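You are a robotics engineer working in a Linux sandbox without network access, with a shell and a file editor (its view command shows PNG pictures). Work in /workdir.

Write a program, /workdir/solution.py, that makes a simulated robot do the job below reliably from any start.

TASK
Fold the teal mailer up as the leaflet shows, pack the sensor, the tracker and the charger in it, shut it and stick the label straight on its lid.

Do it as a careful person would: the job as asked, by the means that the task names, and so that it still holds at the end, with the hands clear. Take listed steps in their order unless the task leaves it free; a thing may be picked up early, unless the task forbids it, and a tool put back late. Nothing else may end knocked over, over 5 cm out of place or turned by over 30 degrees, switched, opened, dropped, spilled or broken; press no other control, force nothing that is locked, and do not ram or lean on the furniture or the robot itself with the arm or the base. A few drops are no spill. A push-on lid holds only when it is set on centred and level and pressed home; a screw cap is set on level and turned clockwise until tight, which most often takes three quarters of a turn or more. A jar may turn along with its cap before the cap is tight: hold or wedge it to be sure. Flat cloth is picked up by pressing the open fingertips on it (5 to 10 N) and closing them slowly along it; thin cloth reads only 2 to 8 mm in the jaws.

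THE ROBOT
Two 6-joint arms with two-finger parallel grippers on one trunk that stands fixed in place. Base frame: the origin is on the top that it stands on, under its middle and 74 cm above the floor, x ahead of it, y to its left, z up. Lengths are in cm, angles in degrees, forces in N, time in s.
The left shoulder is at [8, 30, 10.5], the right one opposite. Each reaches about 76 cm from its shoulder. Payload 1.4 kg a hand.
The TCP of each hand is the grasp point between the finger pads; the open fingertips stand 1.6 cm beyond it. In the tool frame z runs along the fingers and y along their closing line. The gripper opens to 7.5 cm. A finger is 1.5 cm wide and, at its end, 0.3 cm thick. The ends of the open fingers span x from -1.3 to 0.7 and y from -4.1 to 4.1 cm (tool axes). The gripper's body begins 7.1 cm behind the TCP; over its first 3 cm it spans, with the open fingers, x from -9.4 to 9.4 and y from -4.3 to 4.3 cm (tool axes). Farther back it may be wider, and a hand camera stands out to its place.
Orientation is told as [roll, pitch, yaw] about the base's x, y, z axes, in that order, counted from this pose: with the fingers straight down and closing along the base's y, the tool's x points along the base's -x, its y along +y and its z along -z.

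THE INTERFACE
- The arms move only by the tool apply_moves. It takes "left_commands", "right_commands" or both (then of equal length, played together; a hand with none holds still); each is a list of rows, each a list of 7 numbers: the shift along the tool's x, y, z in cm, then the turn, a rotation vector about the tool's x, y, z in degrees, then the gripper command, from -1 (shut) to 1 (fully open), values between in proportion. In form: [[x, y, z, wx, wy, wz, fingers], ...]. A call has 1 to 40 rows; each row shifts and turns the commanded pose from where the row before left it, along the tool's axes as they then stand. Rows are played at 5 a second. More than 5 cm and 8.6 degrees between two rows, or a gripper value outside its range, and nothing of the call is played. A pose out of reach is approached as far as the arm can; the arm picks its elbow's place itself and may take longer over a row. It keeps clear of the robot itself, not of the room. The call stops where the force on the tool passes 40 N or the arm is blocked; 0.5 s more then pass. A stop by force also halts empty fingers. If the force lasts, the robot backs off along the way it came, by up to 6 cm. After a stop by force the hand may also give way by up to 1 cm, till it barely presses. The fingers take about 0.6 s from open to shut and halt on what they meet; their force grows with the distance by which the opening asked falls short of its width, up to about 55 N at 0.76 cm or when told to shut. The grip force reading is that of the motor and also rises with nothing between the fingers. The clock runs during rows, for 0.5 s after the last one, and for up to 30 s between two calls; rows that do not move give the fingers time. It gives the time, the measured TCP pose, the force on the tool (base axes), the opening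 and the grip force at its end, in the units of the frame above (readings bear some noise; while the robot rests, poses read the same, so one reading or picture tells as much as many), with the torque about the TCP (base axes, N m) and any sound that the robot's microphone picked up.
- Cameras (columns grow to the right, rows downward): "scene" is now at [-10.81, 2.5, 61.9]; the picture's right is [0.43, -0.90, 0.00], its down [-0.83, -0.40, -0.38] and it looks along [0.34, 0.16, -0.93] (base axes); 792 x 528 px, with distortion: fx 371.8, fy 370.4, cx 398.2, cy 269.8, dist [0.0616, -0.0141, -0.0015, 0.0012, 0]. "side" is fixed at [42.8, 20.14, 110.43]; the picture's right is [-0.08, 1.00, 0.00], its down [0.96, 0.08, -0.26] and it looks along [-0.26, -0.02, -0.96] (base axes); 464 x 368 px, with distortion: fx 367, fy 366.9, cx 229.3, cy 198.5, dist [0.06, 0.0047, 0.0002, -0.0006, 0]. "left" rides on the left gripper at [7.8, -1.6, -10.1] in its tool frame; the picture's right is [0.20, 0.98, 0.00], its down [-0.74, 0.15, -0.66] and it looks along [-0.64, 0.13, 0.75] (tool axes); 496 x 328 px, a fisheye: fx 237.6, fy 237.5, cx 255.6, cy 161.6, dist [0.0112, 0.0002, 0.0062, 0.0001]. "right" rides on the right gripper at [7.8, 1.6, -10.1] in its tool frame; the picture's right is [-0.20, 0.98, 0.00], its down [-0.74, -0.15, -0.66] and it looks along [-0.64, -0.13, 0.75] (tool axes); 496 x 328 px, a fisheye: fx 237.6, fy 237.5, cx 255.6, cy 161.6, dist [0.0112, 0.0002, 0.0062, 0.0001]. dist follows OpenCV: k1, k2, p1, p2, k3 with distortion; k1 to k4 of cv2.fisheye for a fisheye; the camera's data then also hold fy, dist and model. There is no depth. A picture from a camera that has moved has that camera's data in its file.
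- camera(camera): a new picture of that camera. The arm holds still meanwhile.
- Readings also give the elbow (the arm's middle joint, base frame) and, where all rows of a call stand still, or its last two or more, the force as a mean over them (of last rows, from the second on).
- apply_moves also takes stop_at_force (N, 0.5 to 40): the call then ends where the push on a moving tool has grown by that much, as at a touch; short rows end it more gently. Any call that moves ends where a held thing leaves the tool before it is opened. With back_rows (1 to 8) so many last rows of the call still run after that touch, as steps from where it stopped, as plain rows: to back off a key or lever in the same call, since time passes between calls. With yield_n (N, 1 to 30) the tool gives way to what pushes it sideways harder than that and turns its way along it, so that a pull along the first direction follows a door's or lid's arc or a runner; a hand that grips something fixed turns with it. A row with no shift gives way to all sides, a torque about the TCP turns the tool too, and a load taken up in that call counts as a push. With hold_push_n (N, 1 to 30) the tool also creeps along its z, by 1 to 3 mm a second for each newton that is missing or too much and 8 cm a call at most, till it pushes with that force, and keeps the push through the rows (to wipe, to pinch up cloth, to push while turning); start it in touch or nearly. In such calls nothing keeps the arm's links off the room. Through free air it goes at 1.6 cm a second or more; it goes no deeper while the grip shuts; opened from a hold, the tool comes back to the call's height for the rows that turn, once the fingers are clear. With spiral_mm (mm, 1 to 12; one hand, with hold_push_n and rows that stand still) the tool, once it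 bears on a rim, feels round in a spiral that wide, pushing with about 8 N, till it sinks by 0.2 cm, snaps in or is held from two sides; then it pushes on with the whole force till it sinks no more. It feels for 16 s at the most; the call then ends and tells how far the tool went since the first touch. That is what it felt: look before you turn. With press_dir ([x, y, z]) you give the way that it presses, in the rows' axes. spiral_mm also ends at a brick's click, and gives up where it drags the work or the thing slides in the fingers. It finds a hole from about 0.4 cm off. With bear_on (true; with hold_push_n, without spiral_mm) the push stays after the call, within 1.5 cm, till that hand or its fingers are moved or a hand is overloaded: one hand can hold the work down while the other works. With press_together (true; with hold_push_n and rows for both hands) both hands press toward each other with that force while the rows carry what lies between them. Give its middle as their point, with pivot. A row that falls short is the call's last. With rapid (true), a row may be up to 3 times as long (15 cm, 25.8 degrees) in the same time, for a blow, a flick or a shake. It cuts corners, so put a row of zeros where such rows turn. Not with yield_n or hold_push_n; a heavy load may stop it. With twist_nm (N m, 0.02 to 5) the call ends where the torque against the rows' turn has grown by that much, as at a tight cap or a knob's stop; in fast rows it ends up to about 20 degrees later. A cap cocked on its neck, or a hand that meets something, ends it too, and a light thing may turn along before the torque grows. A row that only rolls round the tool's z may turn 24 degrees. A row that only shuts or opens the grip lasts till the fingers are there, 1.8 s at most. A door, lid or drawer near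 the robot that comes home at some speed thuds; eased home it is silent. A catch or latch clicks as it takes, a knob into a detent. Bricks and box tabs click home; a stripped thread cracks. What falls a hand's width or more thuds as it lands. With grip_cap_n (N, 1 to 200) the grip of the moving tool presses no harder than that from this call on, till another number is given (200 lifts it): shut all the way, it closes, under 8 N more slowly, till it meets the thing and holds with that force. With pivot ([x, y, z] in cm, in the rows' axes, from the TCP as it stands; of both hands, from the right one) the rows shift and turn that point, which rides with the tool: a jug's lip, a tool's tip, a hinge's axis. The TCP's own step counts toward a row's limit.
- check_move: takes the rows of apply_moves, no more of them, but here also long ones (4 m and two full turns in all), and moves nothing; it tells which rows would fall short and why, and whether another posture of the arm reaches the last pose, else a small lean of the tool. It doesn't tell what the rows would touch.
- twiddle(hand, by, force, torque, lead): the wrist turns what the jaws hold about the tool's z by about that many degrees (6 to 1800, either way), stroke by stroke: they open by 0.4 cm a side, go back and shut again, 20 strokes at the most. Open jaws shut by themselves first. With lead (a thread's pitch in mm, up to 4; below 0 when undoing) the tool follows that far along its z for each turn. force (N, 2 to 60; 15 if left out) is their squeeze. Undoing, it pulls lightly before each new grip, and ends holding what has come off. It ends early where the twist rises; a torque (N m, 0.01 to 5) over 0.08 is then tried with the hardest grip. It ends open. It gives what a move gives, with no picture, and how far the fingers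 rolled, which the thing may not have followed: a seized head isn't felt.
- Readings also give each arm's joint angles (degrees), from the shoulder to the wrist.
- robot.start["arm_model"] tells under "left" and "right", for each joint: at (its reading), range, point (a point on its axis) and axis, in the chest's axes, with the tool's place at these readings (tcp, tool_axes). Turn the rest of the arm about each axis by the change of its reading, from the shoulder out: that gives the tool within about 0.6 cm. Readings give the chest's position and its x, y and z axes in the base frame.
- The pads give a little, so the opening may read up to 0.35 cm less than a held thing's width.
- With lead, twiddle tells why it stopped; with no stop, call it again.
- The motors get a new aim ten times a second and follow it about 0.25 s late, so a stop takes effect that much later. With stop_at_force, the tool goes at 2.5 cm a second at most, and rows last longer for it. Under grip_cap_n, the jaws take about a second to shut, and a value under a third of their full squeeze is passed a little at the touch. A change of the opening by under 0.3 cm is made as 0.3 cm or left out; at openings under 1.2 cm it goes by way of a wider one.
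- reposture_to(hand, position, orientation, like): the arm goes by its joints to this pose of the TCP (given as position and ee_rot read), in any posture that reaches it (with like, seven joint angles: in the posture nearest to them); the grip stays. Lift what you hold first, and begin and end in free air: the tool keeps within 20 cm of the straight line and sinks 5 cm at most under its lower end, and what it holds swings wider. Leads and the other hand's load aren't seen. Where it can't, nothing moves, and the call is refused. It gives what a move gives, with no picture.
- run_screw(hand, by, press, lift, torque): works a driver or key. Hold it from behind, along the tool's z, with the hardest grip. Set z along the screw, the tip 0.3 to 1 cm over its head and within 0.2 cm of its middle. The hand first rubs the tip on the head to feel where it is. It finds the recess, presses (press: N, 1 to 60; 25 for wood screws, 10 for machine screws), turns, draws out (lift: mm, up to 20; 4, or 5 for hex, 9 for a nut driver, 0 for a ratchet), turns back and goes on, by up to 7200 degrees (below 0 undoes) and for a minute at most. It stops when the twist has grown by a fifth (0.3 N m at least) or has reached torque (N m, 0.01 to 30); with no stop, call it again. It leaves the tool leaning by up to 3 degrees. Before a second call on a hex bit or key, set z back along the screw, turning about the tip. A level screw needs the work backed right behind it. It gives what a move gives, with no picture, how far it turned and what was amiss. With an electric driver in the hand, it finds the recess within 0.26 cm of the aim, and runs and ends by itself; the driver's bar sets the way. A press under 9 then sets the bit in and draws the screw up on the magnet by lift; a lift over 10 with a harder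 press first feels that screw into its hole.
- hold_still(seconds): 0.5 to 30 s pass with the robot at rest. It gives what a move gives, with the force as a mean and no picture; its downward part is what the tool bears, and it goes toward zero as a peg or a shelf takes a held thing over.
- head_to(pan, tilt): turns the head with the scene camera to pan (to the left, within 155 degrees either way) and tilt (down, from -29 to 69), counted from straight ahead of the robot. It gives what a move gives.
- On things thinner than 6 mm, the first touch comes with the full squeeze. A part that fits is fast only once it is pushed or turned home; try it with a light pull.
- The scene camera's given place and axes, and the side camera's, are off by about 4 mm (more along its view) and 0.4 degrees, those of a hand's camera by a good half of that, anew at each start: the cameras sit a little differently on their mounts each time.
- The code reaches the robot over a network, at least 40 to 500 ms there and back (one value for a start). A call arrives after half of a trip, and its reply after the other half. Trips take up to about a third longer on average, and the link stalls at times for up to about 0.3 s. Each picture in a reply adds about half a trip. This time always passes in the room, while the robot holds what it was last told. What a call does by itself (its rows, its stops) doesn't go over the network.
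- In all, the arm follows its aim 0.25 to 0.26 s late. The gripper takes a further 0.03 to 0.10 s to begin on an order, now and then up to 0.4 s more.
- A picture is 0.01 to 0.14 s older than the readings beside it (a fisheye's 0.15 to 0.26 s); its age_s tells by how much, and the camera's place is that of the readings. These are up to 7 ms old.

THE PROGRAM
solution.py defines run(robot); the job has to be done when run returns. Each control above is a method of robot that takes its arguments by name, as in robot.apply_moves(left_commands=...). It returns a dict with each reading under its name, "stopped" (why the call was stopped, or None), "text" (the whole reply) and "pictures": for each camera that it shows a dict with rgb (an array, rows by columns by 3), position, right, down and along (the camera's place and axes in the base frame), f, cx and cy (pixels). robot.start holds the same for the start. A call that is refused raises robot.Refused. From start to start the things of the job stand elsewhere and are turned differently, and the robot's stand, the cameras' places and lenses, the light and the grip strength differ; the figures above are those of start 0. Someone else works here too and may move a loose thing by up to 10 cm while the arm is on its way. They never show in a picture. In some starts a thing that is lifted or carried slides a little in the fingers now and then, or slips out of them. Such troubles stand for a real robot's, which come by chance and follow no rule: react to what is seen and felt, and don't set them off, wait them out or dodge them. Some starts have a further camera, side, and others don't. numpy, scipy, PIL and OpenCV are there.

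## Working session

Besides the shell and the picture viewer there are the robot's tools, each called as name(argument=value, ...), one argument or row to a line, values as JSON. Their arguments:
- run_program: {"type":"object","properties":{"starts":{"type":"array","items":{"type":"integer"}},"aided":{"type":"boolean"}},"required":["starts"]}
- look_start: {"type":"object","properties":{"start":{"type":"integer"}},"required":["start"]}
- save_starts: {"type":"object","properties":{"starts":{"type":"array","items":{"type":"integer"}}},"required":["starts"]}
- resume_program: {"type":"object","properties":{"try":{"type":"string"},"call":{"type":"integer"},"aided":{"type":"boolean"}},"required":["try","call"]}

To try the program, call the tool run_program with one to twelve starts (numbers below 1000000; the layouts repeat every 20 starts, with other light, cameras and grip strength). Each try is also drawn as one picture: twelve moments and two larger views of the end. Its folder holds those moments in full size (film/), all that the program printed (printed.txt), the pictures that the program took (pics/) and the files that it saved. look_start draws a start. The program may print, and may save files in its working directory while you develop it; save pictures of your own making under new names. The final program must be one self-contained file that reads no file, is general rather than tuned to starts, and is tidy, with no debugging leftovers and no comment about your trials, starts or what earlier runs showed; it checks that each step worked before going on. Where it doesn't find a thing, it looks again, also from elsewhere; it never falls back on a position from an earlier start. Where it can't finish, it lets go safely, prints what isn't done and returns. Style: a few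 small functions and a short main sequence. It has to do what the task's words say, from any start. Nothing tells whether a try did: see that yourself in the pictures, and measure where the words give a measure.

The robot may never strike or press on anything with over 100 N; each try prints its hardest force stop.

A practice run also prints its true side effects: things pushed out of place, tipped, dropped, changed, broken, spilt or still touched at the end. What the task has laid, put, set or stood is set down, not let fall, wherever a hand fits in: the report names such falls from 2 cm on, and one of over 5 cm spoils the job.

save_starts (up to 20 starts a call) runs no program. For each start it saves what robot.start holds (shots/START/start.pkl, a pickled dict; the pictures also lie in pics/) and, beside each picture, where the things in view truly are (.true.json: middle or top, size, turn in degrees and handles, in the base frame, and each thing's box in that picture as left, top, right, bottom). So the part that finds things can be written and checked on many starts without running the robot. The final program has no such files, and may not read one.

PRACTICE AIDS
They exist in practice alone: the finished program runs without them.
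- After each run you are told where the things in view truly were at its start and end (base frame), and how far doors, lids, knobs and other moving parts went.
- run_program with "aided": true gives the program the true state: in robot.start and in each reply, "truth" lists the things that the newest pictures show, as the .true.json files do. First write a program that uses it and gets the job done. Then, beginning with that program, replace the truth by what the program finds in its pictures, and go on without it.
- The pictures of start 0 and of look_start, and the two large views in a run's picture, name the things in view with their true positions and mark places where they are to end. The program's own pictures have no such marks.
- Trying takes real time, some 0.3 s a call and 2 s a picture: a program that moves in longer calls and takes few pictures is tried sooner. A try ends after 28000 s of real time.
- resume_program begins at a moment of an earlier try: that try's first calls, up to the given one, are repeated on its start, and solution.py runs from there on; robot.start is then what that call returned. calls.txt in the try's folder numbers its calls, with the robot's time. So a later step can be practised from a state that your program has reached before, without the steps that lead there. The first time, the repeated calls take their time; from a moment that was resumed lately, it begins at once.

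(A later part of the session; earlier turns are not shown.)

```bash
cd /workdir/dev; cat label.py harness.py; cat pr.sh
```

```text
from pack import *

LID_TOP = 6.45


def label_axes(slope, skew, twist=0.0):
    """Hand axes in the label's frame for a pinch that bends its end up by slope and sideways by twist."""
    return spin(np.radians([twist, -slope, 0])) @ pointing(way(180 + skew, 0), -way(90 + skew, 0))


def find_label(job):
    """The label on its feeder, with u toward the end that juts out."""
    label = job.find("label")
    label = Frame(label.x, label.y, wrapped(label.yaw, 180))
    job.feeder = np.array([label.at((u, v, z)) for u in np.linspace(-10, 1.8, 7) for v in np.linspace(-6, 6, 7) for z in (2, 5, 7.5)])
    return label


def scoop(label, slope, skew, twist):
    """Aims that bring one finger under the label's jutting end, bend that up and close on it."""
    R, wide = label_axes(slope, skew, twist), max(3.8, (0.7 + 1.4 * np.sin(np.radians(slope))) / np.cos(np.radians(slope)))

    def lifted(share, gap):
        tip = (1.6, -skew / 60, 7.5) + 2.65 * way(0, -share * slope) - 1.4 * way(0, -slope)
        return label.aim(tip, R, gap, finger=-Z)

    under = lifted(0, wide)
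    return [under.but(by=label.axes @ (1.5, 0, 1)), under.but(by=label.axes @ (1, 0, -0.2)), under,
            lifted(0.35, 0.79 * wide), lifted(0.7, 2), lifted(1, 1), lifted(1, 0)]


def choose_grip(arm, label):
    """The flattest and straightest pinch that the arm reaches, and its path up to where the label hangs free."""
    grips = [(slope, skew, twist) for slope in range(15, 71, 5) for skew in range(-45, 31, 15) for twist in (0, 10, -10)]
    for slope, skew, twist in sorted(grips, key=lambda grip: grip[0] + 0.5 * abs(grip[1]) + 3 * abs(grip[2])):
        path = scoop(label, slope, skew, twist)
        if arm.reaches(path[::2], 0.4) and arm.posture(path[2])[0][4] < np.radians(163):
            with suppress(Stuck):
                return (slope, skew, twist), path + first_reached(arm, (
                    [label.aim((u, -skew / 60, 13.5), label_axes(steep, skew + by, twist))]
                    for u in (3, 5, 7, 10) for by in (0, -15, -30, -50) for steep in (slope + 10, 50, 60, 40)), 0.4)
    raise Stuck("the label is out of reach")


def take_label(job):
    """Peel the label off and show it to the head camera; tells the pinch's skew and the label's frame about the fingertips."""
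    arm, seen = job.left, find_label(job)
    (slope, skew, twist), path = choose_grip(arm, seen); print(slope, skew, twist)  # DEV
    (_, skew, _), path = choose_grip(arm, seen)
    job.travel({arm: path[0]})
    job.move({arm: path[1]}, rest=1)
    job.settle([arm])
    job.move({arm: path[2:7]}, 2, rest=4)
    local(job, seen, arm)  # DEV
    job.move({arm: path[7]}, 4)
    shown = Frame(job.edge - 3, job.box.y + 5, job.box.yaw + 180)
    job.travel({arm: shown.aim((0, 0, 16), label_axes(30, skew))}, rest=2)
    plan = job.plan((shown.x + 3, shown.y), 14, 13)
    plan.hide_dark()
    held = find_held_label(plan, arm.pose()[0], shown.yaw, 30)
    job.compare_held(plan, shown)  # DEV
    if held is None:
        raise Stuck("the label is not in the fingers")
    askew = held[2] - shown.yaw
    return skew, (held[0], held[1], askew if abs(askew) > 4 else 0)


def lay_label(job):
    """Touch the label's far end down, roll the rest on, and hold it with the other hand while the fingers slide off."""
    (arm, presser), (skew, (behind, aside, askew)) = job.arms, take_label(job)
    goal = Frame(*job.box.at((0, 1.8, 0))[:2], job.box.yaw + 180)

    def lay(chord, above=0.0):
        return goal.aim((-4.25, -aside, LID_TOP + above) + (8.5 - behind) * way(0, -chord), turn(Z, -askew) @ label_axes(30, skew))

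    job.move({arm: lay(50, 1.5)}, 10, rest=1)
    job.settle([arm])
    job.move({arm: [lay(chord) for chord in (50, 42, 36, 29, 22, 15, 8)]}, 4, rest=1)
    press = goal.aim((-2, 0, LID_TOP), hand(-20, 40), 3)
    job.travel({presser: press.but(by=4 * Z)})
    job.move({presser: [press, press.but(force=-6 * Z)]}, 6, rest=1)
    local(job, goal, arm, presser)  # DEV
    job.move({arm: arm.aim.but(gap=0.8)}, rest=2)
    job.move({arm: arm.aim.but(by=goal.axes @ (3.5, 0, 0))}, 3, rest=1)
    job.lift(arm)
    job.lift(presser, by=4)


def label_on_lid(job):
    label = find_thing("label", job.plan((job.box.x, job.box.y), 16, LID_TOP))
    job.compare_thing("label", label, None)  # DEV
    return label


def stick_label(job):
    """Lay the label on the lid and smooth it from its middle to both ends with the opening fingertips."""
    job.insist(lambda: lay_label(job), lambda: label_on_lid(job), "the label is not on the lid")
    arm, label = job.right, label_on_lid(job)
    label = Frame(label.x, label.y, job.box.yaw + wrapped(label.yaw - job.box.yaw, 180))
    strokes = [label.aim((0, v, LID_TOP), hand(90, 5), 0.4) for v in (0, -1.9, 1.9)]
    job.travel({arm: strokes[0].but(by=3 * Z)})
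    for aim in strokes:
        pressed = [aim.but(gap=gap, force=-7 * Z) for gap in np.linspace(0.4, OPEN, 10)]
        job.move({arm: [aim.but(by=1.5 * Z)] * 3 + [aim] + pressed[:1] * 2 + pressed + pressed[-1:] * 2 + [aim.but(by=1.5 * Z, gap=OPEN)]}, 6)
    job.lift(arm, by=4)
    job.aside()
    job.look()
    label = label_on_lid(job)
    if not label or abs(wrapped(label.yaw - job.box.yaw, 180)) > 7:
        raise Stuck("the label does not lie straight on the lid")

import os, pickle, time, builtins, traceback
np.set_printoptions(precision=2, suppress=True, linewidth=220)
TRUE = {}
def print(*a, **k):
    with open('log.txt', 'a') as f: builtins.print(*a, **k, file=f)


USUAL = ('text', 'clock', 'chest position', 'chest axes', 'head pan, tilt', 'pictures', 'truth')


class Counting:
    """Dev only: counts the calls, and keeps the truth and readings beside each picture."""
    def __init__(s, robot, n=0): s.robot, s.n, s.start, s.Refused, s.log, s.last, s.shot = robot, n, robot.start, robot.Refused, [], robot.start, {}
    def __getattr__(s, name):
        def call(**k):
            s.n += 1
            r = getattr(s.robot, name)(**k)
            if 'truth' in r: TRUE.update({t['name']: t for t in r['truth']})
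            if name == 'camera':
                s.shot = {t['name']: t for t in r.get('truth', [])}
                s.log.append((s.n, k['camera'], r.get('truth'), s.last.get('left_joint angles'), s.last.get('right_joint angles')))
            elif name != 'check_move':
                s.last = r
                odd = [f'{k[:26]}: {str(v)[:90]}' for k, v in r.items() if k not in USUAL and not k.startswith(('left_', 'right_')) and 'allow' not in k and not k.startswith('stopped in') and v]
                if odd: print('     !', s.n, r['clock'], *odd)
            return r
        return call


def show(job, *arms, tag=''):
    for a in arms:
        p, R = a.pose()
        print('   ', job.robot.n, job.robot.last['clock'], tag, a.name[0], 'aim', a.aim.p.round(1), 'err', (p - a.aim.p).round(1), np.degrees(turn_of(R @ a.aim.R.T)).round(), 'F', a.force.round(), 'w', a.gap)


def local(job, box, *arms):
    for a in arms:
        at = lambda p: box.local(p).round(1)
        p, R = a.pose()
        print('   ', job.robot.n, job.robot.last['clock'], a.name[0], 'aim', at(a.aim.p), 'is', at(p), 'rot', round(np.degrees(np.linalg.norm(turn_of(R @ a.aim.R.T)))), 'F', (box.axes.T @ a.force).round(), 'w', a.gap)


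NAMES = {'outer': 'outer wall', 'top': 'wall top', 'inner': 'inner wall', 'wing': 'lid wing', 'front': 'front wall', 'back': 'back wall', 'tuck': 'tuck flap'}
def true_name(k): return 'teal mailer ' + (NAMES.get(k, k) if isinstance(k, str) else ('right ' if k[1] > 0 else 'left ') + NAMES.get(k[0], k[0]))
def true_folds(T): return {k: T[true_name(k)]['now'] for k in PANELS if true_name(k) in T}
def short(k): return k[:5] if isinstance(k, str) else k[0].replace('front ear', 'fe').replace('back ear', 'be') + '+-'[k[1] < 0]
def true_box(): t = TRUE['teal mailer']; return np.array([*t['centre'][:2], wrapped(t['yaw'] - 90)])


def truth(job, tag=''):
    if not TRUE: return
    job.robot.camera(camera='side' if job.has_side else 'scene')
    t = job.robot.shot.get('teal mailer')
    print('    T', job.robot.n, tag, t and f"box {true_box().round(1)} z {t['centre'][2]} tilt {t['tilt']}",
          *[f'{short(k)} {v:.0f}' for k, v in true_folds(job.robot.shot).items() if abs(v) > 1.5 and (k not in job.captive or abs(v - 90) > 6)])


def compare(job, found, plan, loose):
    out = ['  L' if loose else '  l', job.robot.n, job.robot.last['clock'], getattr(plan, 'dbg', [None])[0]]
    if found:
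        x = np.array([found[0].x, found[0].y, found[0].yaw]); out.append(x.round(1))
    if 'teal mailer' in TRUE:
        T, now, t = true_folds(TRUE), true_folds(job.robot.shot), true_box()
        out += ['err', np.r_[x[:2] - t[:2], wrapped(x[2] - t[2])].round(1)] if found else ['NOT FOUND', t]
        if TRUE['teal mailer']['tilt'] > 2: out.append(f"tilt {TRUE['teal mailer']['tilt']}")
        if found and loose:
            out += [f"{short(k)} {found[1][k]:.0f}/{T.get(k, np.nan):.0f}{'' if k in now else '?'}" for k in loose]
            out += [f"({short(k)} {job.folds.get(k, 0):.0f}/{v:.0f})" for k, v in now.items() if k not in loose and abs(v - job.folds.get(k, 0)) > 6]
    elif found: out += [f"{short(k)} {found[1][k]:.0f}" for k in loose]
    print(*out)
    if hasattr(plan, 'dbg'):
        cv2.imwrite(f'fit_{job.robot.n:04}.jpg', np.hstack([plan.rgb[..., ::-1], np.dstack([plan.heed * 60, plan.dbg[1] * 255, plan.dbg[2] * 255])]).clip(0, 255).astype(np.uint8))


def compare_thing(job, name, thing, arm):
    out = ['  F', job.robot.n, name, arm.name if arm else 'scene', thing and np.array([thing.x, thing.y, thing.yaw]).round(1)]
    if name in TRUE:
        t = TRUE[name]; yaw = t['yaw'] - 90 * (name == 'label')
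        out += ['err', np.r_[thing.x - t['centre'][0], thing.y - t['centre'][1], wrapped(thing.yaw - yaw, 180)].round(1)] if thing else ['true', t['centre'], yaw]
        out += [f"z {t['centre'][2]} tilt {t.get('tilt')}", '' if name in job.robot.shot else 'STALE']
    print(*out)


def compare_held(job, plan, shown):
    out = ['  H', job.robot.n, plan.dbg[0].round(1), round(float(plan.dbg[1]), 1), 'shown', round(shown.yaw)]
    if 'label' in TRUE:
        t = TRUE['label']; out += ['true', (shown.axes.T @ (np.array(t['centre']) - job.left.pose()[0])).round(1), round(wrapped(t['yaw'] - 90 - shown.yaw, 180)), t.get('tilt')]
    print(*out)
    cv2.imwrite(f'fit_{job.robot.n:04}.jpg', np.hstack([plan.rgb[..., ::-1], np.dstack([plan.heed * 60, plan.dbg[2] * 255, plan.dbg[3] * 255])]).clip(0, 255).astype(np.uint8))


Job.compare, Job.compare_thing, Job.compare_held = compare, compare_thing, compare_held
Job.depth = Job.k = Job.skip = Job.step = 0


def mark(start):
    return (start['clock'], tuple(start['left_joint angles']), tuple(start['right_joint angles']))


class Enough(Exception): pass


def checkpoint(job, step, k, tag):
    job.wait(0.5)
    name = f'ck_{step}_{k}'
    pickle.dump((step, k, job.robot.n, freeze({'TRUE': TRUE, **{a: b for a, b in job.__dict__.items() if a not in ('robot', 'arms')}})), open(name + '.pkl', 'wb'))
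    open(name + '.mark', 'w').write(repr(mark(job.robot.last)))
    print(f'== {step}.{k} {tag} call {job.robot.n} t {job.robot.last["clock"]} cpu {time.process_time():.0f}')
    pickle.dump(job.robot.log, open('log.pkl', 'wb'))
    if (step, k) >= LAST: raise Enough


plain_insist = Job.insist
def insist(job, act, done, failure, tries=3):
    top = job.depth == 0 and 'put in place' not in failure
    if top:
        job.k += 1
        if job.k <= job.skip: return
    job.depth += 1
    count = [0]
    def counted():
        count[0] += 1
        if count[0] > 1: print('  AGAIN', count[0], failure)
        act()
    try: plain_insist(job, counted, done, failure, tries)
    finally: job.depth -= 1
    if top: checkpoint(job, job.step, job.k, failure[:30])
Job.insist = insist


def run(robot):
    state = None
    if robot.start['clock'] > 0:
        import glob
        for path in sorted(glob.glob('/workdir/runs/*/ck_*.mark'), reverse=True):
            if open(path).read() == repr(mark(robot.start)):
                state = pickle.load(open(path[:-5] + '.pkl', 'rb')); print('resumed', path); break
    if state is None:
        robot = Counting(robot); job = Job(robot); done = skip = 0
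        job.has_side = 'side' in robot.start['pictures']
    else:
        done, skip, n, fields = state
        robot = Counting(robot, n); job = Job.__new__(Job); job.__dict__.update(thaw(fields)); job.robot = robot
        job.arms = job.left, job.right; TRUE.update(job.__dict__.pop('TRUE', {}))
    try:
        for k, (step, _) in list(enumerate(STEPS))[done:]:
            job.step, job.k, job.depth, job.skip = k, 0, 0, skip if k == done else 0
            step(job)
            if job.k == 0 or k == len(STEPS) - 1: checkpoint(job, k + 1, 0, step.__name__)
        print('ALL DONE')
    except Enough:
        pass
    except (Stuck, robot.Refused) as why:
        print('STUCK', repr(why), job.robot.n)
        with suppress(Stuck, robot.Refused):
            job.let_go()
            job.aside()
    except Exception:
        print('CRASH', traceback.format_exc())
    finally:
        pickle.dump(robot.log, open('log.pkl', 'wb'))


def freeze(x):
    if isinstance(x, dict): return {k: freeze(v) for k, v in x.items()}
    if isinstance(x, (list, tuple)): return type(x)(freeze(v) for v in x)
    if type(x).__name__ in globals() and hasattr(x, '__dict__'): return {'__class__': type(x).__name__, **freeze(x.__dict__)}
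    return x


def thaw(x):
    if isinstance(x, dict):
        x = {k: thaw(v) for k, v in x.items()}
        if '__class__' in x:
            c = globals()[x.pop('__class__')]; o = c.__new__(c); o.__dict__.update(x); return o
        return x
    if isinstance(x, (list, tuple)): return type(x)(thaw(v) for v in x)
    return x


LAST = (99, 0)
#!/bin/bash
# pr.sh run [start] [from-regex] : compact log
for f in /workdir/runs/$1_start${2:-*}/log.txt; do echo "## $f"; sed -n "/${3:-.}/,\$p" $f | grep -v '^  l .*err \[.\{0,1\}0\.[0-4]* .\{0,1\}0\.[0-6]* ' | sed 's/  */ /g; s/\[ /[/g; s/ \]/]/g; s/z 0.9 tilt 0//; s/hand out of reach, a: row [0-9]* //; s/the arm would meet/meet/' | awk '{k=($1=="!")?$4" "$5" "$8:""; if(k!=""&&k==p){c++;next} if(c)print "   (+"c" more)"; c=0; p=k; print}' | cut -c1-${W:-230}; done
```

```bash
cd /workdir/dev; ./pr.sh 043 5 | cut -c1-200 | head -230
```

```text
## /workdir/runs/043_start5/log.txt
 l 16 17.7 [0.9] [20.9 20.8 -0.5] err [-0. -0.3 0.5]
[20.97 20.82 -0.51 0.27 -0.16 0.11 0.02 0.29 -0.05] [0.21 -0.04 -0.08 -1.03 3.47 1.73] [-0.05 -0.48 0. 1.13 -0.25 -4.03] 0.9060225016545335
== 1.0 survey call 18 t 23.8 cpu 6
 F 19 sensor scene [23. -8.7 99.3] err [0.1 -0.4 0.3]  
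 F 22 sensor right [23. -8.6 100.3] err [0.1 -0.3 1.3]  
 26 37.0 sensor r aim [23. -8.6 0.5] err [0.1 0.2 0.1] [0. 0. -1.] F [1. 0. 5.] w 4.39
 34 53.5 down r aim [21.5 -32. 0.5] err [-0.6 0.2 -0.] [0. 1. -0.] F [-1. -1. 8.] w 4.39
 l 37 61.3 [1.0] [20.9 20.8 -0.4] err [-0. -0.3 0.6]
 F 38 sensor scene [21.1 -32.6 99.4] err [0.1 -0.5 -0.6]  
== 1.1 the sensor lies in the way call 39 t 64.8 cpu 12
 F 40 tracker scene [13.8 -9.5 118.] err [0.1 -0.4 1.]  
 F 43 tracker right [13.9 -9.4 118.8] err [0.2 -0.3 1.8]  
 48 79.9 tracker r aim [13.9 -9.4 0.5] err [0. -0.1 0.] [-0. 0. 0.] F [-1. -2. 4.] w 3.91
 54 90.7 down r aim [30. -35. 0.5] err [-0.6 0.1 -0.2] [-0. 1. -0.] F [-1. -1. 5.] w 3.91
 l 57 95.6 [0.9] [20.9 20.9 -0.4] err [-0. -0.2 0.6]
 F 58 tracker scene [30.4 -35.6 -1.9] err [0.6 -0.7 0.1]  
== 1.2 the tracker lies in the way call 59 t 99.0 cpu 17
 F 60 charger scene [3.3 -13.4 122.7] err [-0. -0.4 -0.3]  
 F 63 charger right [3.3 -13.4 123.4] err [-0. -0.4 0.4]  
 68 115.7 charger r aim [3.3 -13.4 0.5] err [0.1 0.1 0.1] [-0. -1. -0.] F [-1. -0. 6.] w 6.53
 73 127.4 down r aim [30. -28. 0.5] err [-0.4 0. -0.2] [0. 1. -0.] F [-0. 2. 4.] w 6.53
 l 76 135.1 [1.0] [20.9 20.9 -0.4] err [-0. -0.2 0.6]
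 F 77 charger scene [29.8 -28.5 -2.2] err [0.2 -0.5 -0.2]  
== 1.3 the charger lies in the way call 78 t 138.3 cpu 22
 l 80 143.2 [0.6] [20.9 20.8 -0.5] err [0. -0.3 0.5]
 81 148.6 r aim [27.2 3.8 0.3] err [1.1 0.2 0.] [-0. -1. -0.] F [1. 8. 6.] w 4.52
 l 84 154.2 [1.2] [26.8 13.2 4.1] err [0. -0.4 0.1]
 94 169.8 l aim [1.8 2.3 4.3] is [2. 3.3 3.7] rot 3 F [10. -0. 8.] w 0.0
 angle 140.0 r 4.8
 95 170.6 l aim [1.4 2.1 3.9] is [1.8 3.3 3.5] rot 2 F [12. 1. 11.] w 0.0
 angle 143.0 r 4.8
 96 171.3 l aim [1.2 2. 3.8] is [1.6 3.3 3.2] rot 3 F [13. 2. 14.] w 0.0
 angle 147.0 r 4.9
 97 172.1 l aim [1.2 1.7 3.9] is [1.4 3.3 3.1] rot 3 F [12. 2. 13.] w 0.0
 angle 150.0 r 4.9
 ? IK left 0.4 [4. 21. 89. 85. 42. -78.]
 L 102 188.1 [1.0] [26.8 13.3 4.3] err [0. -0.3 0.3] front 90/88 fe+ -16/-15 fe- -17/-15
== 2.1 the front wall does not stand call 103 t 189.7 cpu 26
grip right 0 [0. 0.34 -0.94] 6 6
 l 105 194.4 [1.0] [26.8 13.3 4.4] err [0. -0.3 0.4]
 pinch 0.2
 L 110 208.5 [1.2] [30.8 -2.6 -100.7] err [0.1 -0.4 0.3] front 91/88 fe+ -10/-15 fe- -12/-15
 AGAIN 2 the mailer could not be put in place
grip right 0 [0. 0.17 -0.98] 1 1
 pinch 0.24
 L 117 223.7 [1.1] [29.8 -2.4 -101.3] err [0.1 -0.4 -0.3] front 90/88 fe+ -11/-15 fe- -9/-15
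 129 245.8 l aim [0.1 0.5 4.9] is [-2.4 0.8 2.8] rot 7 F [-16. -6. 13.] w 0.0
 angle 145.0 r 3.9
 130 246.8 l aim [0.9 0.6 4.5] is [-2.2 0.8 2.4] rot 8 F [-18. -6. 18.] w 0.0
 angle 153.0 r 3.9
 131 247.5 l aim [1.2 0.7 4.8] is [-2. 0.8 2.2] rot 8 F [-18. -4. 18.] w 0.0
 angle 157.0 r 4.0
 132 248.3 l aim [1.2 0.8 4.9] is [-2. 0.8 2.] rot 9 F [-16. -4. 16.] w 0.0
 angle 159.0 r 4.0
 133 249.1 l aim [1.2 0.8 5.] is [-1.8 0.8 1.9] rot 9 F [-13. -3. 16.] w 0.0
 angle 161.0 r 4.0
 L 138 266.4 [0.8] [29.8 -2.7 -102.3] err [0.1 -0.4 -0.3] front 82/80 fe+ -9/-15 fe- -11/-15 back 87/87 lid -44/-44 be+ -35/-39? be- -39/-39
== 2.2 the back wall does not stand call 139 t 268.0 cpu 31
grip right 0 [0. 0.17 -0.98] 6 6
 pinch 0.24
 L 146 286.5 [1.5] [33.3 -1.1 -0.7] err [0.1 -0.4 0.3] front 89/88? fe+ -15/-15? fe- -17/-15 back 93/84? lid -56/-44? be+ -34/-30? be- -40/-36
 AGAIN 2 the mailer could not be put in place
grip right 0 [0. 0.17 -0.98] 1 1
 pinch 0.2
 L 153 301.2 [2.8, 2.7, 2.2] [33. 0.1 -0.8] err [0.1 -0.3 0.2] front 89/88? fe+ -17/-15 fe- -17/-15 back 94/82? lid -62/-44? be+ -34/-31 be- -37/-35?
 pinch 0.2
 160 325.3 l aim [28.8 6.5 4.2] err [1. 0. 0.1] [-1. 0. 2.] F [4. -1. 4.] w 0.2
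 T 161 box [33.3 0.4 -2.] z 0.2 tilt 0 back 91 lid -44 be+ 153 fe- -15 be- -35
 pinch 0.2
 168 358.2 l aim [37.4 6.4 4.2] err [0.6 -0.2 -0.1] [-1. 1. -1.] F [-7. 2. -2.] w 0.2
 T 169 box [33.4 0.4 -3.] z 0.2 tilt 0 front 90 back 85 fe+ 158 be+ 92 fe- -15 be- -35
 L 175 381.4 [2.8, 2.3] [33.6 0.1 -2.7] err [0.1 -0.3 0.3] front 90/89? fe+ 99/95? fe- -17/-15 back 97/85? lid -60/-44? be+ 90/92 be- -40/-35?
== 3.1 an ear does not stay in call 176 t 383.9 cpu 39
grip right 0 [0. 0.17 -0.98] 1 1
 pinch 0.2
 L 183 398.1 [2.8, 2.8, 3.3, 2.3] [33.1 -0.2 -0.8] err [0.1 -0.3 0.2] front 90/89? fe+ 97/95? fe- -17/-15 back 93/83? lid -58/-44? be+ 91/92? be- -39/-34
 pinch 0.2
 190 424.0 r aim [28.6 -6.5 4.2] err [0.6 0.3 0.3] [0. -1. -2.] F [4. 4. 3.] w 0.2
 T 191 box [33.3 0.1 0.] z 0.2 tilt 0 back 89 lid -43 fe+ 95 be+ 92 be- 154
 pinch 0.2
 198 456.8 r aim [37.3 -6.6 4.2] err [0.2 0.4 0.4] [1. 0. 2.] F [-6. -4. -3.] w 0.2
 T 199 box [33.4 0.1 0.] z 0.2 tilt 0 front 91 back 84 inner+ 2 fe+ 95 be+ 92 fe- 157 be- 93
 L 205 479.6 [1.8] [33.5 -0.3 0.2] err [0.1 -0.3 0.2] front 90/89? fe+ 99/95? fe- 98/95? back 95/84? lid -58/-43? be+ 91/92 be- 90/93
== 3.2 an ear does not stay in call 206 t 481.4 cpu 46
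grip right 0 [0. 0.17 -0.98] 1 1
 pinch 0.2
 L 213 495.4 [3.9, 3.9, 3.9, 3.0] [33. 0. -0.9] err [0. -0.4 0.1] front 90/89? fe+ 98/95 fe- 99/95? back 93/82? lid -59/-43? be+ 94/92 be- 91/93?
 l 215 503.2 [2.8, 2.8, 2.8, 2.8] [33. 0. -0.9] err [0. -0.4 0.1]
 ! 234 528.2 stopped: stopped in row 5 (left hand): the held thing left the tool; the commanded pose is now the 
   (+1 more)
 237 532.4 l aim [-1.6 9.5 2.8] is [-1.6 9.8 1.9] rot 2 F [-3. 5. 17.] w 0.88
 T 238 box [32.4 0.6 2.] z 0.2 tilt 0 front 89 back 86 outer+ 90 top+ 74 inner+ 106 fe+ 90 be+ 90 fe- 95 be- 93
 ! 242 538.1 heard: click, click
 242 538.1 l aim [-1.6 9.5 2.8] is [-2.8 9.8 1.5] rot 2 F [1. 2. 17.] w 1.02
 T 243 box [32.4 0.5 1.] z 0.2 tilt 0 front 88 back 87 outer+ 90 top+ 84 inner+ 96 fe+ 90 be+ 90 fe- 95 be- 93
 247 544.1 l aim [-1.6 9.5 2.8] is [-2.8 9.8 0.6] rot 2 F [-1. -0. 11.] w 1.05
 T 248 box [32.4 0.5 1.] z 0.2 tilt 0 front 88 back 88 outer+ 90 top+ 89 inner+ 91 fe+ 90 be+ 90 fe- 95 be- 92
 L 254 554.1 [1.0] [32.4 0.2 2.] err [0.1 -0.3 1.] front 89/88? fe+ 98/90 fe- 99/95? back 91/88? lid -52/-43? be+ 92/90 be- 92/92? outer+ 90/90 top+ 87/88 inner+ 91/92
== 4.1 a side wall has not locked call 255 t 555.9 cpu 54
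 l 257 560.1 [3.4, 3.4, 3.3, 3.3] [32.8 0.1 1.2] err [0.5 -0.4 0.2]
 ! 275 584.0 stopped: stopped in row 5 (right hand): the held thing left the tool; the commanded pose is now the
 ! 277 588.3 stopped: stopped in row 8 (right hand): the held thing left the tool; the commanded pose is now the heard: click, click
 278 589.0 r aim [-1.2 9.5 2.8] is [-0.9 9.8 0.5] rot 1 F [-0. 1. 4.] w 0.85
 T 279 box [32.2 -0.1 0.] z 0.2 tilt 0 outer- 90 top- 84 inner- 96 fe- 90 be- 90
 283 595.4 r aim [-1.2 9.5 2.8] is [-1.5 9.9 3.6] rot 1 F [2. -1. 30.] w 0.88
 T 284 box [32.2 0. 0.] z 0.2 tilt 0 outer- 90 top- 84 inner- 96 fe- 90 be- 90
 L 290 605.1 [0.5] [32.3 -0.3 0.8] err [0.1 -0.3 -0.2] fe- 98/90? lid -46/-45? be- 91/90 outer- 90/90 top- 87/84 inner- 91/96?
== 4.2 a side wall has not locked call 291 t 606.7 cpu 57
grip left 0 [0. -0.17 -0.98] 3 3
 pinch 0.2
 L 298 622.8 [0.8] [26.8 -0. 42.8] err [0. -0.4 -0.2] lid -45/-45? (top- 90/84)
 AGAIN 2 the mailer could not be put in place
grip left 0 [0. -0.17 -0.98] 1 1
 l 300 627.3 [0.6] [26.8 0. 42.9] err [0. -0.4 -0.1]
 pinch 0.2
 L 305 637.6 [0.8] [27.4 -0.4 43.2] err [0. -0.4 0.2] lid -45/-44 (top- 90/84)
 l 307 642.0 [0.7] [27.4 -0.4 43.2] err [0. -0.4 0.2]
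 pinch 0.24
 l 313 651.9 [0.8] [26.5 0. 42.4] err [-0. -0.5 -0.6]
 pinch 0.2
 316 661.0 r aim [25. -10.5 11.8] err [-0.3 1.1 0.4] [4. 0. 1.] F [-3. 6. 8.] w 0.2
 T 317 box [27. 0.5 46.] z 0.3 tilt 1 lid -47 wing- 148
 ? IK right 0.4 [42. 11. 74. 88. 91. -3.]
 L 323 683.3 [0.5] [27.1 0.2 43.9] err [0. -0.3 -0.1] lid -45/-45 wing- 89/89 (top- 90/84)
== 5.1 a wing of the lid does not sta call 324 t 684.9 cpu 62
grip right 0 [0. 0.17 -0.98] 5 5
 l 326 691.5 [0.5] [27.1 0.2 43.9] err [0. -0.3 -0.1]
 pinch 0.2
 L 331 705.5 [1.3] [27.7 -0.7 -45.5] err [0. -0.2 0.5] lid -45/-45 (top- 90/84)
 l 333 709.9 [1.2] [27.7 -0.7 -45.5] err [0. -0.2 0.5]
 pinch 0.24
 pinch 0.2
 343 730.4 l aim [25.6 9.6 11.8] err [-0.2 -0.6 0.] [-1. 1. 0.] F [1. -6. 4.] w 0.2
 T 344 box [27.6 -1.1 -46.] z 0.2 tilt 1 lid -45 wing+ 152
 ? IK left 0.7 [41. 14. 72. 85. 91. -6.]
 L 350 753.0 [0.9] [27.8 -1.3 -45.4] err [0. -0.2 0.6] lid -44/-44 wing+ 91/91
== 5.2 a wing of the lid does not sta call 351 t 754.5 cpu 66
 pinch 0.2
 357 771.8 r aim [23.1 7.8 14.3] err [0.2 0.1 0.2] [-1. -1. -0.] F [1. 2. 3.] w 0.2
 T 358 box [27.4 -0.5 -44.] z 0.2 tilt 0 lid -39 tuck 128
 L 363 791.8 [1.3] [26.9 0.4 -43.8] err [-0. -0.2 0.2] lid -36/-36 tuck 71/71
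== 5.3 the tuck flap does not stay be call 364 t 793.3 cpu 69
 F 365 label scene [5.5 49.7 18.5] err [-0. -0.4 0.5] z 7.5 tilt 0 
grip right 0 [0. 0.17 -0.98] 1 1
 l 367 798.4 [1.0] [26.9 0.4 -43.5] err [-0. -0.2 0.5]
 pinch 0.24
 L 372 809.8 [1.3] [26.2 -6. -54.7] err [-0. -0.2 0.3] lid -37/-36? tuck 70/71
 F 373 sensor scene [21.1 -32.6 99.5] err [0.1 -0.5 -0.5]  
 F 376 sensor right [20.5 -31.7 100.2] err [-0.5 0.4 0.2]  
 379 824.6 sensor r aim [20.5 -31.7 0.5] err [-0.1 -0.1 -0.1] [0. 0. 0.] F [3. -1. 3.] w 4.39
 389 845.4 down r aim [30.2 -2.7 0.8] err [0. 0.2 0.9] [0. -0. -0.] F [-0. -2. 11.] w 4.39
 L 393 855.9 [5.9, 6.0, 5.9, 5.9] [26.2 -6. -54.6] err [-0. -0.2 0.4] lid -37/-38? tuck 71/71
 F 394 sensor scene None true [29.4, -2.3, 1.2] 123.0 z 1.2 tilt 0 
== 6.1 the sensor is not in the maile call 395 t 860.7 cpu 80
 F 396 charger scene [29.9 -28.5 -2.] err [0.3 -0.5 0.]  
 F 399 charger right None true [29.6, -28.0, 0.9] -2.0  
 402 871.8 charger r aim [29.9 -28.5 0.5] err [-0. -0.2 -0.2] [-0. 0. -0.] F [-0. 2. 5.] w 4.28
 l 406 881.1 [5.6, 5.6, 5.4, 5.5] [26.2 -6. -54.6] err [-0. -0.2 0.4]
 410 886.8 down r aim [21.7 -8.7 0.8] err [-0.1 0.1 0.6] [-0. 0. -0.] F [3. 0. 11.] w 4.28
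 L 414 897.4 [6.3, 6.3, 6.2, 6.2] [26.1 -6. -54.6] err [-0.1 -0.2 0.4] lid -37/-38? tuck 72/71
 F 415 charger scene None true [21.6, -9.0, 1.2] 124.0 z 1.2 tilt 0 
== 6.2 the charger is not in the mail call 416 t 902.1 cpu 88
 F 417 tracker scene [30.4 -35.6 -0.6] err [0.6 -0.7 1.4]  
 F 420 tracker right [29.2 -35.1 -0.7] err [-0.6 -0.2 1.3]  
 423 913.6 tracker r aim [29.2 -35.1 0.5] err [0.1 -0.2 -0.1] [-0. -0. 0.] F [1. 2. 5.] w 3.88
 431 927.6 down r aim [25.9 -5.7 0.8] err [-0.3 -0.1 0.3] [-0. 0. -0.] F [1. -1. 9.] w 3.88
 L 435 938.1 [11.1, 11.1, 12.6, 12.4] [26.1 -6. -54.6] err [-0.1 -0.2 0.4] lid -36/-38? tuck 71/71
 F 436 tracker scene [25.8 -6.2 130.5] err [0.5 -0.7 5.5] z 1.2 tilt 0 
== 6.3 the tracker is not in the mail call 437 t 942.4 cpu 96
 l 439 948.6 [11.6, 11.6, 11.3, 11.3] [26.2 -6. -54.6] err [-0. -0.2 0.4]
 441 954.7 r aim [4.7 -3. 6.6] is [4.6 -3.4 5.6] rot 3 F [2. -1. 10.] w 0.0
 441 954.7 l aim [0.7 -1. 12.5] is [1.3 -1.5 12.9] rot 2 F [-5. -1. -0.] w 5.98
 T 442 box [26.2 -5.8 -55.] z 0.2 tilt 0 lid 45 tuck 71
 449 964.0 r aim [4.9 -0. 7.4] is [4.7 -0.2 7.1] rot 1 F [-4. -2. -1.] w 0.0
 449 964.0 l aim [2.5 -1. 9.7] is [2.6 -1.6 10.2] rot 1 F [-2. -1. 7.] w 5.98
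 T 450 box [26.1 -5.7 -56.] z 0.2 tilt 0 lid 67 tuck 117
 452 967.2 l aim [3.2 -1. 6.7] is [2.8 -1.5 6.5] rot 2 F [0. -2. 16.] w 5.98
 T 453 box [26.1 -5.6 -56.] z 0.2 tilt 0 lid 91 tuck 88
 L 457 985.2 [0.6] [26.3 -6.1 -56.] err [0.2 -0.4 -0.] lid 92/91 tuck 90/88
== 7.1 the lid does not stay shut call 458 t 986.7 cpu 99
 F 459 label scene [5.5 49.7 18.6] err [0. -0.4 0.6] z 7.5 tilt 0 
40 -30 0
 463 998.1 l aim [2.6 0.5 8.3] is [2.5 0.5 8.9] rot 1 F [-5. -1. 2.] w 0.03
 H 467 [1.2 -0.2 121.1 33.5] 0.2 shown 124 true [-2.3 -0.1 -1.8] 0 37
 474 1028.4 l aim [3. 0.2 7.5] is [3.3 0.4 7.3] rot 1 F [-0. 1. 2.] w 0.03
 474 1028.4 r aim [-2. 0. 6.4] is [-2. 0.4 6.3] rot 1 F [-3. -1. 11.] w 2.99
STUCK Refused('the controller broke the call off; the robot may have moved') 479
```

```bash
cd /workdir/runs; ls 043_start5 | head -30; tail -5 043_start5/calls.txt | cut -c1-400; cat 043_start5/printed.txt | tail; echo; tail -12 043_start1/log.txt | cut -c1-200; tail -3 043_start1/calls.txt | cut -c1-300; grep -l "broke the call" */log.txt */printed.txt 2>/dev/null
```

```text
calls.txt
ck_1_0.mark
ck_1_0.pkl
ck_1_1.mark
ck_1_1.pkl
ck_1_2.mark
ck_1_2.pkl
ck_1_3.mark
ck_1_3.pkl
ck_2_1.mark
ck_2_1.pkl
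ck_2_2.mark
ck_2_2.pkl
ck_3_1.mark
ck_3_1.pkl
ck_3_2.mark
ck_3_2.pkl
ck_4_1.mark
ck_4_1.pkl
ck_4_2.mark
ck_4_2.pkl
ck_5_1.mark
ck_5_1.pkl
ck_5_2.mark
ck_5_2.pkl
ck_5_3.mark
ck_5_3.pkl
ck_6_1.mark
ck_6_1.pkl
ck_6_2.mark
474 1028.4 s apply_moves
475 1029.6 s apply_moves
476 1031.6 s apply_moves
477 1033.3 s apply_moves
478 1034.8 s apply_moves

    496 1057.9 l aim [2.7 0.8 8. ] is [2.4 0.9 8.5] rot 1 F [-6. -1.  1.] w 0.03
  H 500 [  0.6  -0.9 125.2  34.9] 0.2 shown 126 true [-2.5 -0.8 -1.9] 1 38
    505 1087.0 l aim [3.6 0.9 7.6] is [3.6 0.9 7.4] rot 0 F [1. 0. 3.] w 0.03
    505 1087.0 r aim [-2.  -0.   6.4] is [-2.   0.5  6.3] rot 1 F [0. 1. 8.] w 3.0
  l 511 1102.1 [1.0] [ 26.4  -6.  -54. ] err [ 0.1 -0.4  0. ]
  F 512 label scene [ 27.4  -5.  125.9] err [ 0.1 -0.5 -0.1] z 6.4 tilt 2 
== 8.1 the label is not on the lid call 513 t 1104.2 cpu 95
  F 514 label scene [ 27.4  -5.  125.2] err [ 0.1 -0.5 -0.8] z 6.4 tilt 2 
  l 521 1131.5 [0.7] [ 22.6  -0.7 -52.7] err [ 0.1 -0.4  0.3]
  F 522 label scene [ 23.6   0.3 126.3] err [ 0.1 -0.5 -0.7] z 6.4 tilt 2 
== 9.0 stick_label call 523 t 1133.6 cpu 97
ALL DONE
521 1131.6 s camera
522 1132.1 s camera
523 1133.6 s hold_still
043_start5/log.txt
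```

```bash
cd /workdir/dev; ./pr.sh 043 1 '== 3.2' | cut -c1-170 | grep -v pinch | head -120
```

```text
## /workdir/runs/043_start1/log.txt
== 3.2 an ear does not stay in call 211 t 503.7 cpu 46
 l 213 508.0 [1.6] [32.5 -0.2 -0.1] err [0. -0.4 -0.1]
 ! 232 532.7 stopped: stopped in row 5 (left hand): the held thing left the tool; the commanded pose is now the 
 234 536.0 l aim [-1.9 9.5 2.8] is [-1.7 9.8 3.4] rot 1 F [4. 1. 30.] w 1.18
 T 235 box [32.3 0.2 1.] z 0.2 tilt 0 front 91 back 86 outer+ 90 top+ 71 inner+ 102 fe+ 93 be+ 92 fe- 94 be- 93
 239 542.7 l aim [-1.9 9.5 2.8] is [-2. 9.8 3.9] rot 1 F [4. 0. 32.] w 1.12
 T 240 box [32.3 0.2 1.] z 0.2 tilt 0 front 91 back 86 outer+ 90 top+ 71 inner+ 101 fe+ 93 be+ 92 fe- 94 be- 93
 244 548.4 l aim [-1.9 9.5 2.8] is [-2.2 9.8 3.7] rot 1 F [3. 1. 31.] w 1.18
 T 245 box [32.3 0.2 1.] z 0.2 tilt 0 front 90 back 86 outer+ 90 top+ 72 inner+ 100 fe+ 91 be+ 91 fe- 94 be- 93
 249 554.0 l aim [-1.9 9.5 2.8] is [-2.3 9.8 3.8] rot 0 F [5. 2. 32.] w 1.12
 T 250 box [32.3 0.2 1.] z 0.2 tilt 0 front 90 back 86 outer+ 90 top+ 71 inner+ 101 fe+ 93 be+ 92 fe- 94 be- 92
 254 559.7 l aim [-1.9 9.5 2.8] is [-2.6 9.8 3.8] rot 0 F [3. 1. 32.] w 1.18
 T 255 box [32.3 0.3 1.] z 0.2 tilt 0 back 85 outer+ 90 top+ 72 inner+ 100 fe+ 93 be+ 92 fe- 94 be- 92
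 259 566.0 l aim [-1.9 9.5 2.8] is [-2.9 9.9 3.6] rot 2 F [2. -1. 31.] w 1.06
 T 260 box [32.3 0.3 1.] z 0.2 tilt 0 back 85 outer+ 90 top+ 69 inner+ 106 fe+ 92 be+ 91 fe- 94 be- 92
 L 266 576.6 [1.6] [32. -0.1 1.9] err [-0.3 -0.4 0.9] front 88/90? fe+ 99/90 fe- 99/94? back 94/85? lid -55/-45? be+ 92/90 be- 91/92? outer+ 91/90 top+ 86/70 inner+ 90/10
 AGAIN 2 a side wall has not locked
 ! 276 594.1 heard: click, click
 276 594.1 l aim [-0.2 9.5 2.7] is [-0.5 9.9 1.1] rot 2 F [1. -2. 14.] w 0.95
 T 277 box [32.4 0.3 1.] z 0.2 tilt 0 front 90 back 86 outer+ 90 top+ 88 inner+ 92 fe+ 90 be+ 90 fe- 94 be- 92
 281 600.4 l aim [-0.2 9.5 2.7] is [-1. 9.9 3.5] rot 2 F [1. 0. 30.] w 0.9
 T 282 box [32.4 0.3 1.] z 0.2 tilt 0 back 86 outer+ 90 top+ 85 inner+ 95 fe+ 90 be+ 90 fe- 94 be- 92
 L 288 610.5 [2.4] [32.2 -0. 1.8] err [-0.2 -0.3 0.8] front 89/90? fe+ 98/90 fe- 99/94? back 95/88? lid -54/-45? be+ 91/90 be- 91/92? outer+ 91/90 top+ 87/84 inner+ 91/95
== 4.1 a side wall has not locked call 289 t 612.4 cpu 51
 l 291 616.7 [18.7, 18.7, 18.5, 18.7] [33.4 -0.3 -0.7] err [1. -0.6 -1.7]
 ! 310 641.9 stopped: stopped in row 5 (right hand): the held thing left the tool; the commanded pose is now the
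 ! 312 644.5 stopped: stopped in row 4 (right hand): the held thing left the tool; the commanded pose is now the
 ! 313 646.0 heard: click, click
 313 646.0 r aim [-0.9 9.5 2.4] is [-0.7 9.5 0.1] rot 1 F [0. -2. 11.] w 0.95
 T 314 box [32.3 0.2 1.] z 0.2 tilt 0 outer- 90 top- 86 inner- 94 fe- 90 be- 90
 318 652.7 r aim [-0.9 9.5 2.4] is [-1.1 9.5 3.3] rot 0 F [3. -0. 30.] w 0.9
 T 319 box [32.3 0.1 1.] z 0.2 tilt 0 outer- 90 top- 86 inner- 94 fe- 90 be- 90
 L 325 662.9 [0.7] [32.3 -0.3 1.3] err [-0. -0.4 0.3] fe- 98/90? lid -45/-44? be- 91/90 outer- 91/90 top- 87/86 inner- 91/94?
== 4.2 a side wall has not locked call 326 t 664.7 cpu 54
grip left 0 [0. -0.17 -0.98] 3 3
 l 328 669.0 [0.7] [32.3 -0.3 1.5] err [-0. -0.4 0.5]
 L 333 681.4 [0.9] [26.8 0.3 42.6] err [-0.1 -0.6 -0.4] lid -44/-44?
 AGAIN 2 the mailer could not be put in place
grip left 0 [0. -0.17 -0.98] 1 1
 L 340 697.1 [1.0] [27.8 0. 43.1] err [-0. -0.6 0.1] lid -44/-44?
 l 342 701.7 [0.9] [27.8 0. 43.] err [-0. -0.6 0.]
 351 721.4 r aim [25.3 -10.1 11.8] err [-0.2 1.4 0.6] [6. -1. -1.] F [-2. 5. 6.] w 0.2
 T 352 box [27.7 1.2 45.] z 0.2 tilt 1 lid -49 wing- 148
 ? IK right 0.7 [41. 12. 73. 87. 91. -4.]
 L 358 744.2 [0.7] [27.8 0.6 43.9] err [-0. -0.6 -0.1] lid -46/-47? wing- 89/88
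== 5.1 a wing of the lid does not sta call 359 t 745.8 cpu 59
grip right 0 [0. 0.17 -0.98] 5 5
 l 361 752.8 [0.7] [27.8 0.6 43.9] err [-0. -0.6 -0.1]
 L 366 766.7 [1.1] [27.6 0. -45.4] err [-0.1 -0.4 0.6] lid -45/-46
 l 368 771.3 [1.1] [27.7 0.1 -45.1] err [-0. -0.3 0.9]
 l 373 780.7 [1.1] [27.6 0. -44.5] err [-0. -0.4 0.5]
 377 791.1 l aim [25.5 10.4 11.8] err [-0.1 -0. -0.1] [-1. -0. 1.] F [1. -4. 1.] w 0.2
 T 378 box [27.8 0.3 -45.] z 0.2 tilt 0 lid -46 wing+ 153
 ? IK left 0.9 [39. 12. 75. 83. 91. -8.]
 L 384 814.5 [1.0] [27.8 0. -44.3] err [-0.1 -0.3 0.7] lid -45/-45 wing+ 92/91
== 5.2 a wing of the lid does not sta call 385 t 816.1 cpu 63
 391 834.8 r aim [22.9 9. 14.3] err [0.3 0.1 -0.1] [-1. -1. -0.] F [0. 2. 2.] w 0.2
 T 392 box [27.8 1.2 -42.] z 0.2 tilt 0 lid -41 tuck 130
 L 397 855.1 [1.1] [26.8 2.2 -41.8] err [-0.1 -0.3 0.2] lid -36/-37 tuck 71/72
== 5.3 the tuck flap does not stay be call 398 t 856.8 cpu 64
 F 399 label scene [9.2 60.6 8.9] err [0.2 -0.1 -0.1] z 7.5 tilt 0 
grip right 0 [0. 0.17 -0.98] 1 1
 L 406 872.6 [1.4] [26.3 -6. -54.4] err [-0.1 -0.3 0.6] lid -37/-37? tuck 69/72
 F 407 sensor scene [21. -33. 96.8] err [0. -0.4 -0.2]  
 F 410 sensor right [20.4 -32.1 98.2] err [-0.6 0.5 1.2]  
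 414 888.4 sensor r aim [20.4 -32.1 0.5] err [-0.2 -0. -0.1] [-0. 1. 0.] F [0. 2. 5.] w 4.4
 423 908.2 down r aim [30.3 -2.6 0.8] err [0. -0.5 0.3] [-1. 0. -1.] F [0. 0. 9.] w 4.4
 L 427 916.4 [6.2, 6.2, 6.0, 6.0] [26.3 -5.9 -54.2] err [-0.2 -0.3 0.8] lid -36/-38? tuck 71/72
 F 428 sensor scene None true [29.7, -2.6, 1.2] 124.0 z 1.2 tilt 0 
== 6.1 the sensor is not in the maile call 429 t 921.2 cpu 74
 F 430 charger scene [30.1 -28.2 -0.5] err [0. -0.3 0.5]  
 F 433 charger right [29.1 -27.9 -0.8] err [-1. -0. 0.2]  
 435 932.1 charger r aim [29.1 -27.9 0.5] err [0.1 0. -0.1] [0. 0. -0.] F [-1. -1. 4.] w 4.31
 443 947.1 down r aim [21.9 -8.6 0.8] err [-0. 0.1 0.6] [0. 0. -0.] F [3. -1. 10.] w 4.31
 L 447 955.2 [6.7, 6.7, 6.5, 6.6] [26.3 -5.9 -54.] err [-0.2 -0.3 1.] lid -36/-38? tuck 70/72
 F 448 charger scene None true [21.2, -8.2, 1.2] 125.0 z 1.2 tilt 0 
== 6.2 the charger is not in the mail call 449 t 959.5 cpu 82
 F 450 tracker scene [30.5 -35.5 -0.7] err [0.4 -0.6 0.3]  
 F 453 tracker right [29.3 -35.1 -0.7] err [-0.8 -0.2 0.3]  
 455 970.0 tracker r aim [29.3 -35.1 0.5] err [0.1 0.1 -0.] [0. -0. 0.] F [0. -0. 5.] w 3.89
 463 985.1 down r aim [26. -5.6 0.8] err [-0.2 -0. 0.2] [-0. 0. 0.] F [-0. -1. 8.] w 3.89
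 L 467 993.2 [11.4, 11.1, 11.3, 11.4] [26.3 -5.9 -54.1] err [-0.2 -0.3 0.9] lid -36/-38? tuck 69/72
 F 468 tracker scene [25.9 -6.1 135.5] err [0.5 -0.8 9.5] z 1.2 tilt 0 
== 6.3 the tracker is not in the mail call 469 t 997.8 cpu 90
 474 1014.3 r aim [4.7 -3. 6.6] is [4.8 -3.3 5.7] rot 2 F [5. 1. 9.] w 0.0
 474 1014.3 l aim [0.7 -1. 12.5] is [0.8 -0.9 12.6] rot 1 F [-6. -0. -0.] w 5.96
 T 475 box [26.5 -5.6 -55.] z 0.2 tilt 0 lid 46 tuck 72
 482 1024.0 r aim [4.9 0. 7.4] is [4.8 -0.2 7.] rot 1 F [-2. -2. -2.] w 0.0
 482 1024.0 l aim [2.5 -1. 9.7] is [2.3 -1.1 10.1] rot 1 F [-3. -2. 7.] w 5.96
 T 483 box [26.3 -5.6 -54.] z 0.2 tilt 0 lid 68 tuck 116
 485 1027.3 l aim [3.2 -1. 6.7] is [2.6 -1. 6.7] rot 1 F [-2. -1. 18.] w 5.96
 T 486 box [26.3 -5.6 -54.] z 0.2 tilt 0 lid 91 tuck 88
 L 490 1045.4 [0.9] [26.5 -6.2 -53.8] err [0.2 -0.5 0.2] lid 93/91 tuck 90/88
== 7.1 the lid does not stay shut call 491 t 1047.0 cpu 92
 F 492 label scene [9.2 60.6 8.5] err [0.2 -0.1 -0.5] z 7.5 tilt 0 
25 -45 0
 496 1057.9 l aim [2.7 0.8 8.] is [2.4 0.9 8.5] rot 1 F [-6. -1. 1.] w 0.03
 H 500 [0.6 -0.9 125.2 34.9] 0.2 shown 126 true [-2.5 -0.8 -1.9] 1 38
 505 1087.0 l aim [3.6 0.9 7.6] is [3.6 0.9 7.4] rot 0 F [1. 0. 3.] w 0.03
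 505 1087.0 r aim [-2. -0. 6.4] is [-2. 0.5 6.3] rot 1 F [0. 1. 8.] w 3.0
 F 512 label scene [27.4 -5. 125.9] err [0.1 -0.5 -0.1] z 6.4 tilt 2 
== 8.1 the label is not on the lid call 513 t 1104.2 cpu 95
 F 514 label scene [27.4 -5. 125.2] err [0.1 -0.5 -0.8] z 6.4 tilt 2 
 F 522 label scene [23.6 0.3 126.3] err [0.1 -0.5 -0.7] z 6.4 tilt 2 
== 9.0 stick_label call 523 t 1133.6 cpu 97
ALL DONE
```

```bash
cd /workdir/runs; ls 043_start5 | grep -v -e ^ck_ -e ^fit_; ls 043_start5/film; ls 043_start5/pics | tail -5; ls -d 043*; tail -12 043_start5/calls.txt; tail -14 043_start1/calls.txt
```

```text
calls.txt
film
film.png
log.pkl
log.txt
pics
printed.txt
solution.py
00_0s.png
01_116s.png
02_287s.png
03_388s.png
04_590s.png
05_683s.png
06_761s.png
07_839s.png
08_899s.png
09_938s.png
10_985s.png
11_1048s.png
488_scene.png
490_scene.json
490_scene.png
498_scene.json
498_scene.png
043_start1
043_start11
043_start14
043_start19
043_start5
467 1014.7 s camera
468 1016.2 s apply_moves
469 1017.1 s apply_moves
470 1018.1 s apply_moves
471 1019.0 s apply_moves
472 1022.4 s apply_moves
473 1026.7 s apply_moves
474 1028.4 s apply_moves
475 1029.6 s apply_moves
476 1031.6 s apply_moves
477 1033.3 s apply_moves
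478 1034.8 s apply_moves
510 1102.1 s apply_moves
511 1102.2 s camera
512 1102.7 s camera
513 1104.2 s hold_still
514 1104.3 s camera
515 1108.8 s apply_moves
516 1114.1 s apply_moves
517 1119.3 s apply_moves
518 1125.9 s apply_moves
519 1127.4 s apply_moves
520 1131.5 s apply_moves
521 1131.6 s camera
522 1132.1 s camera
523 1133.6 s hold_still
```

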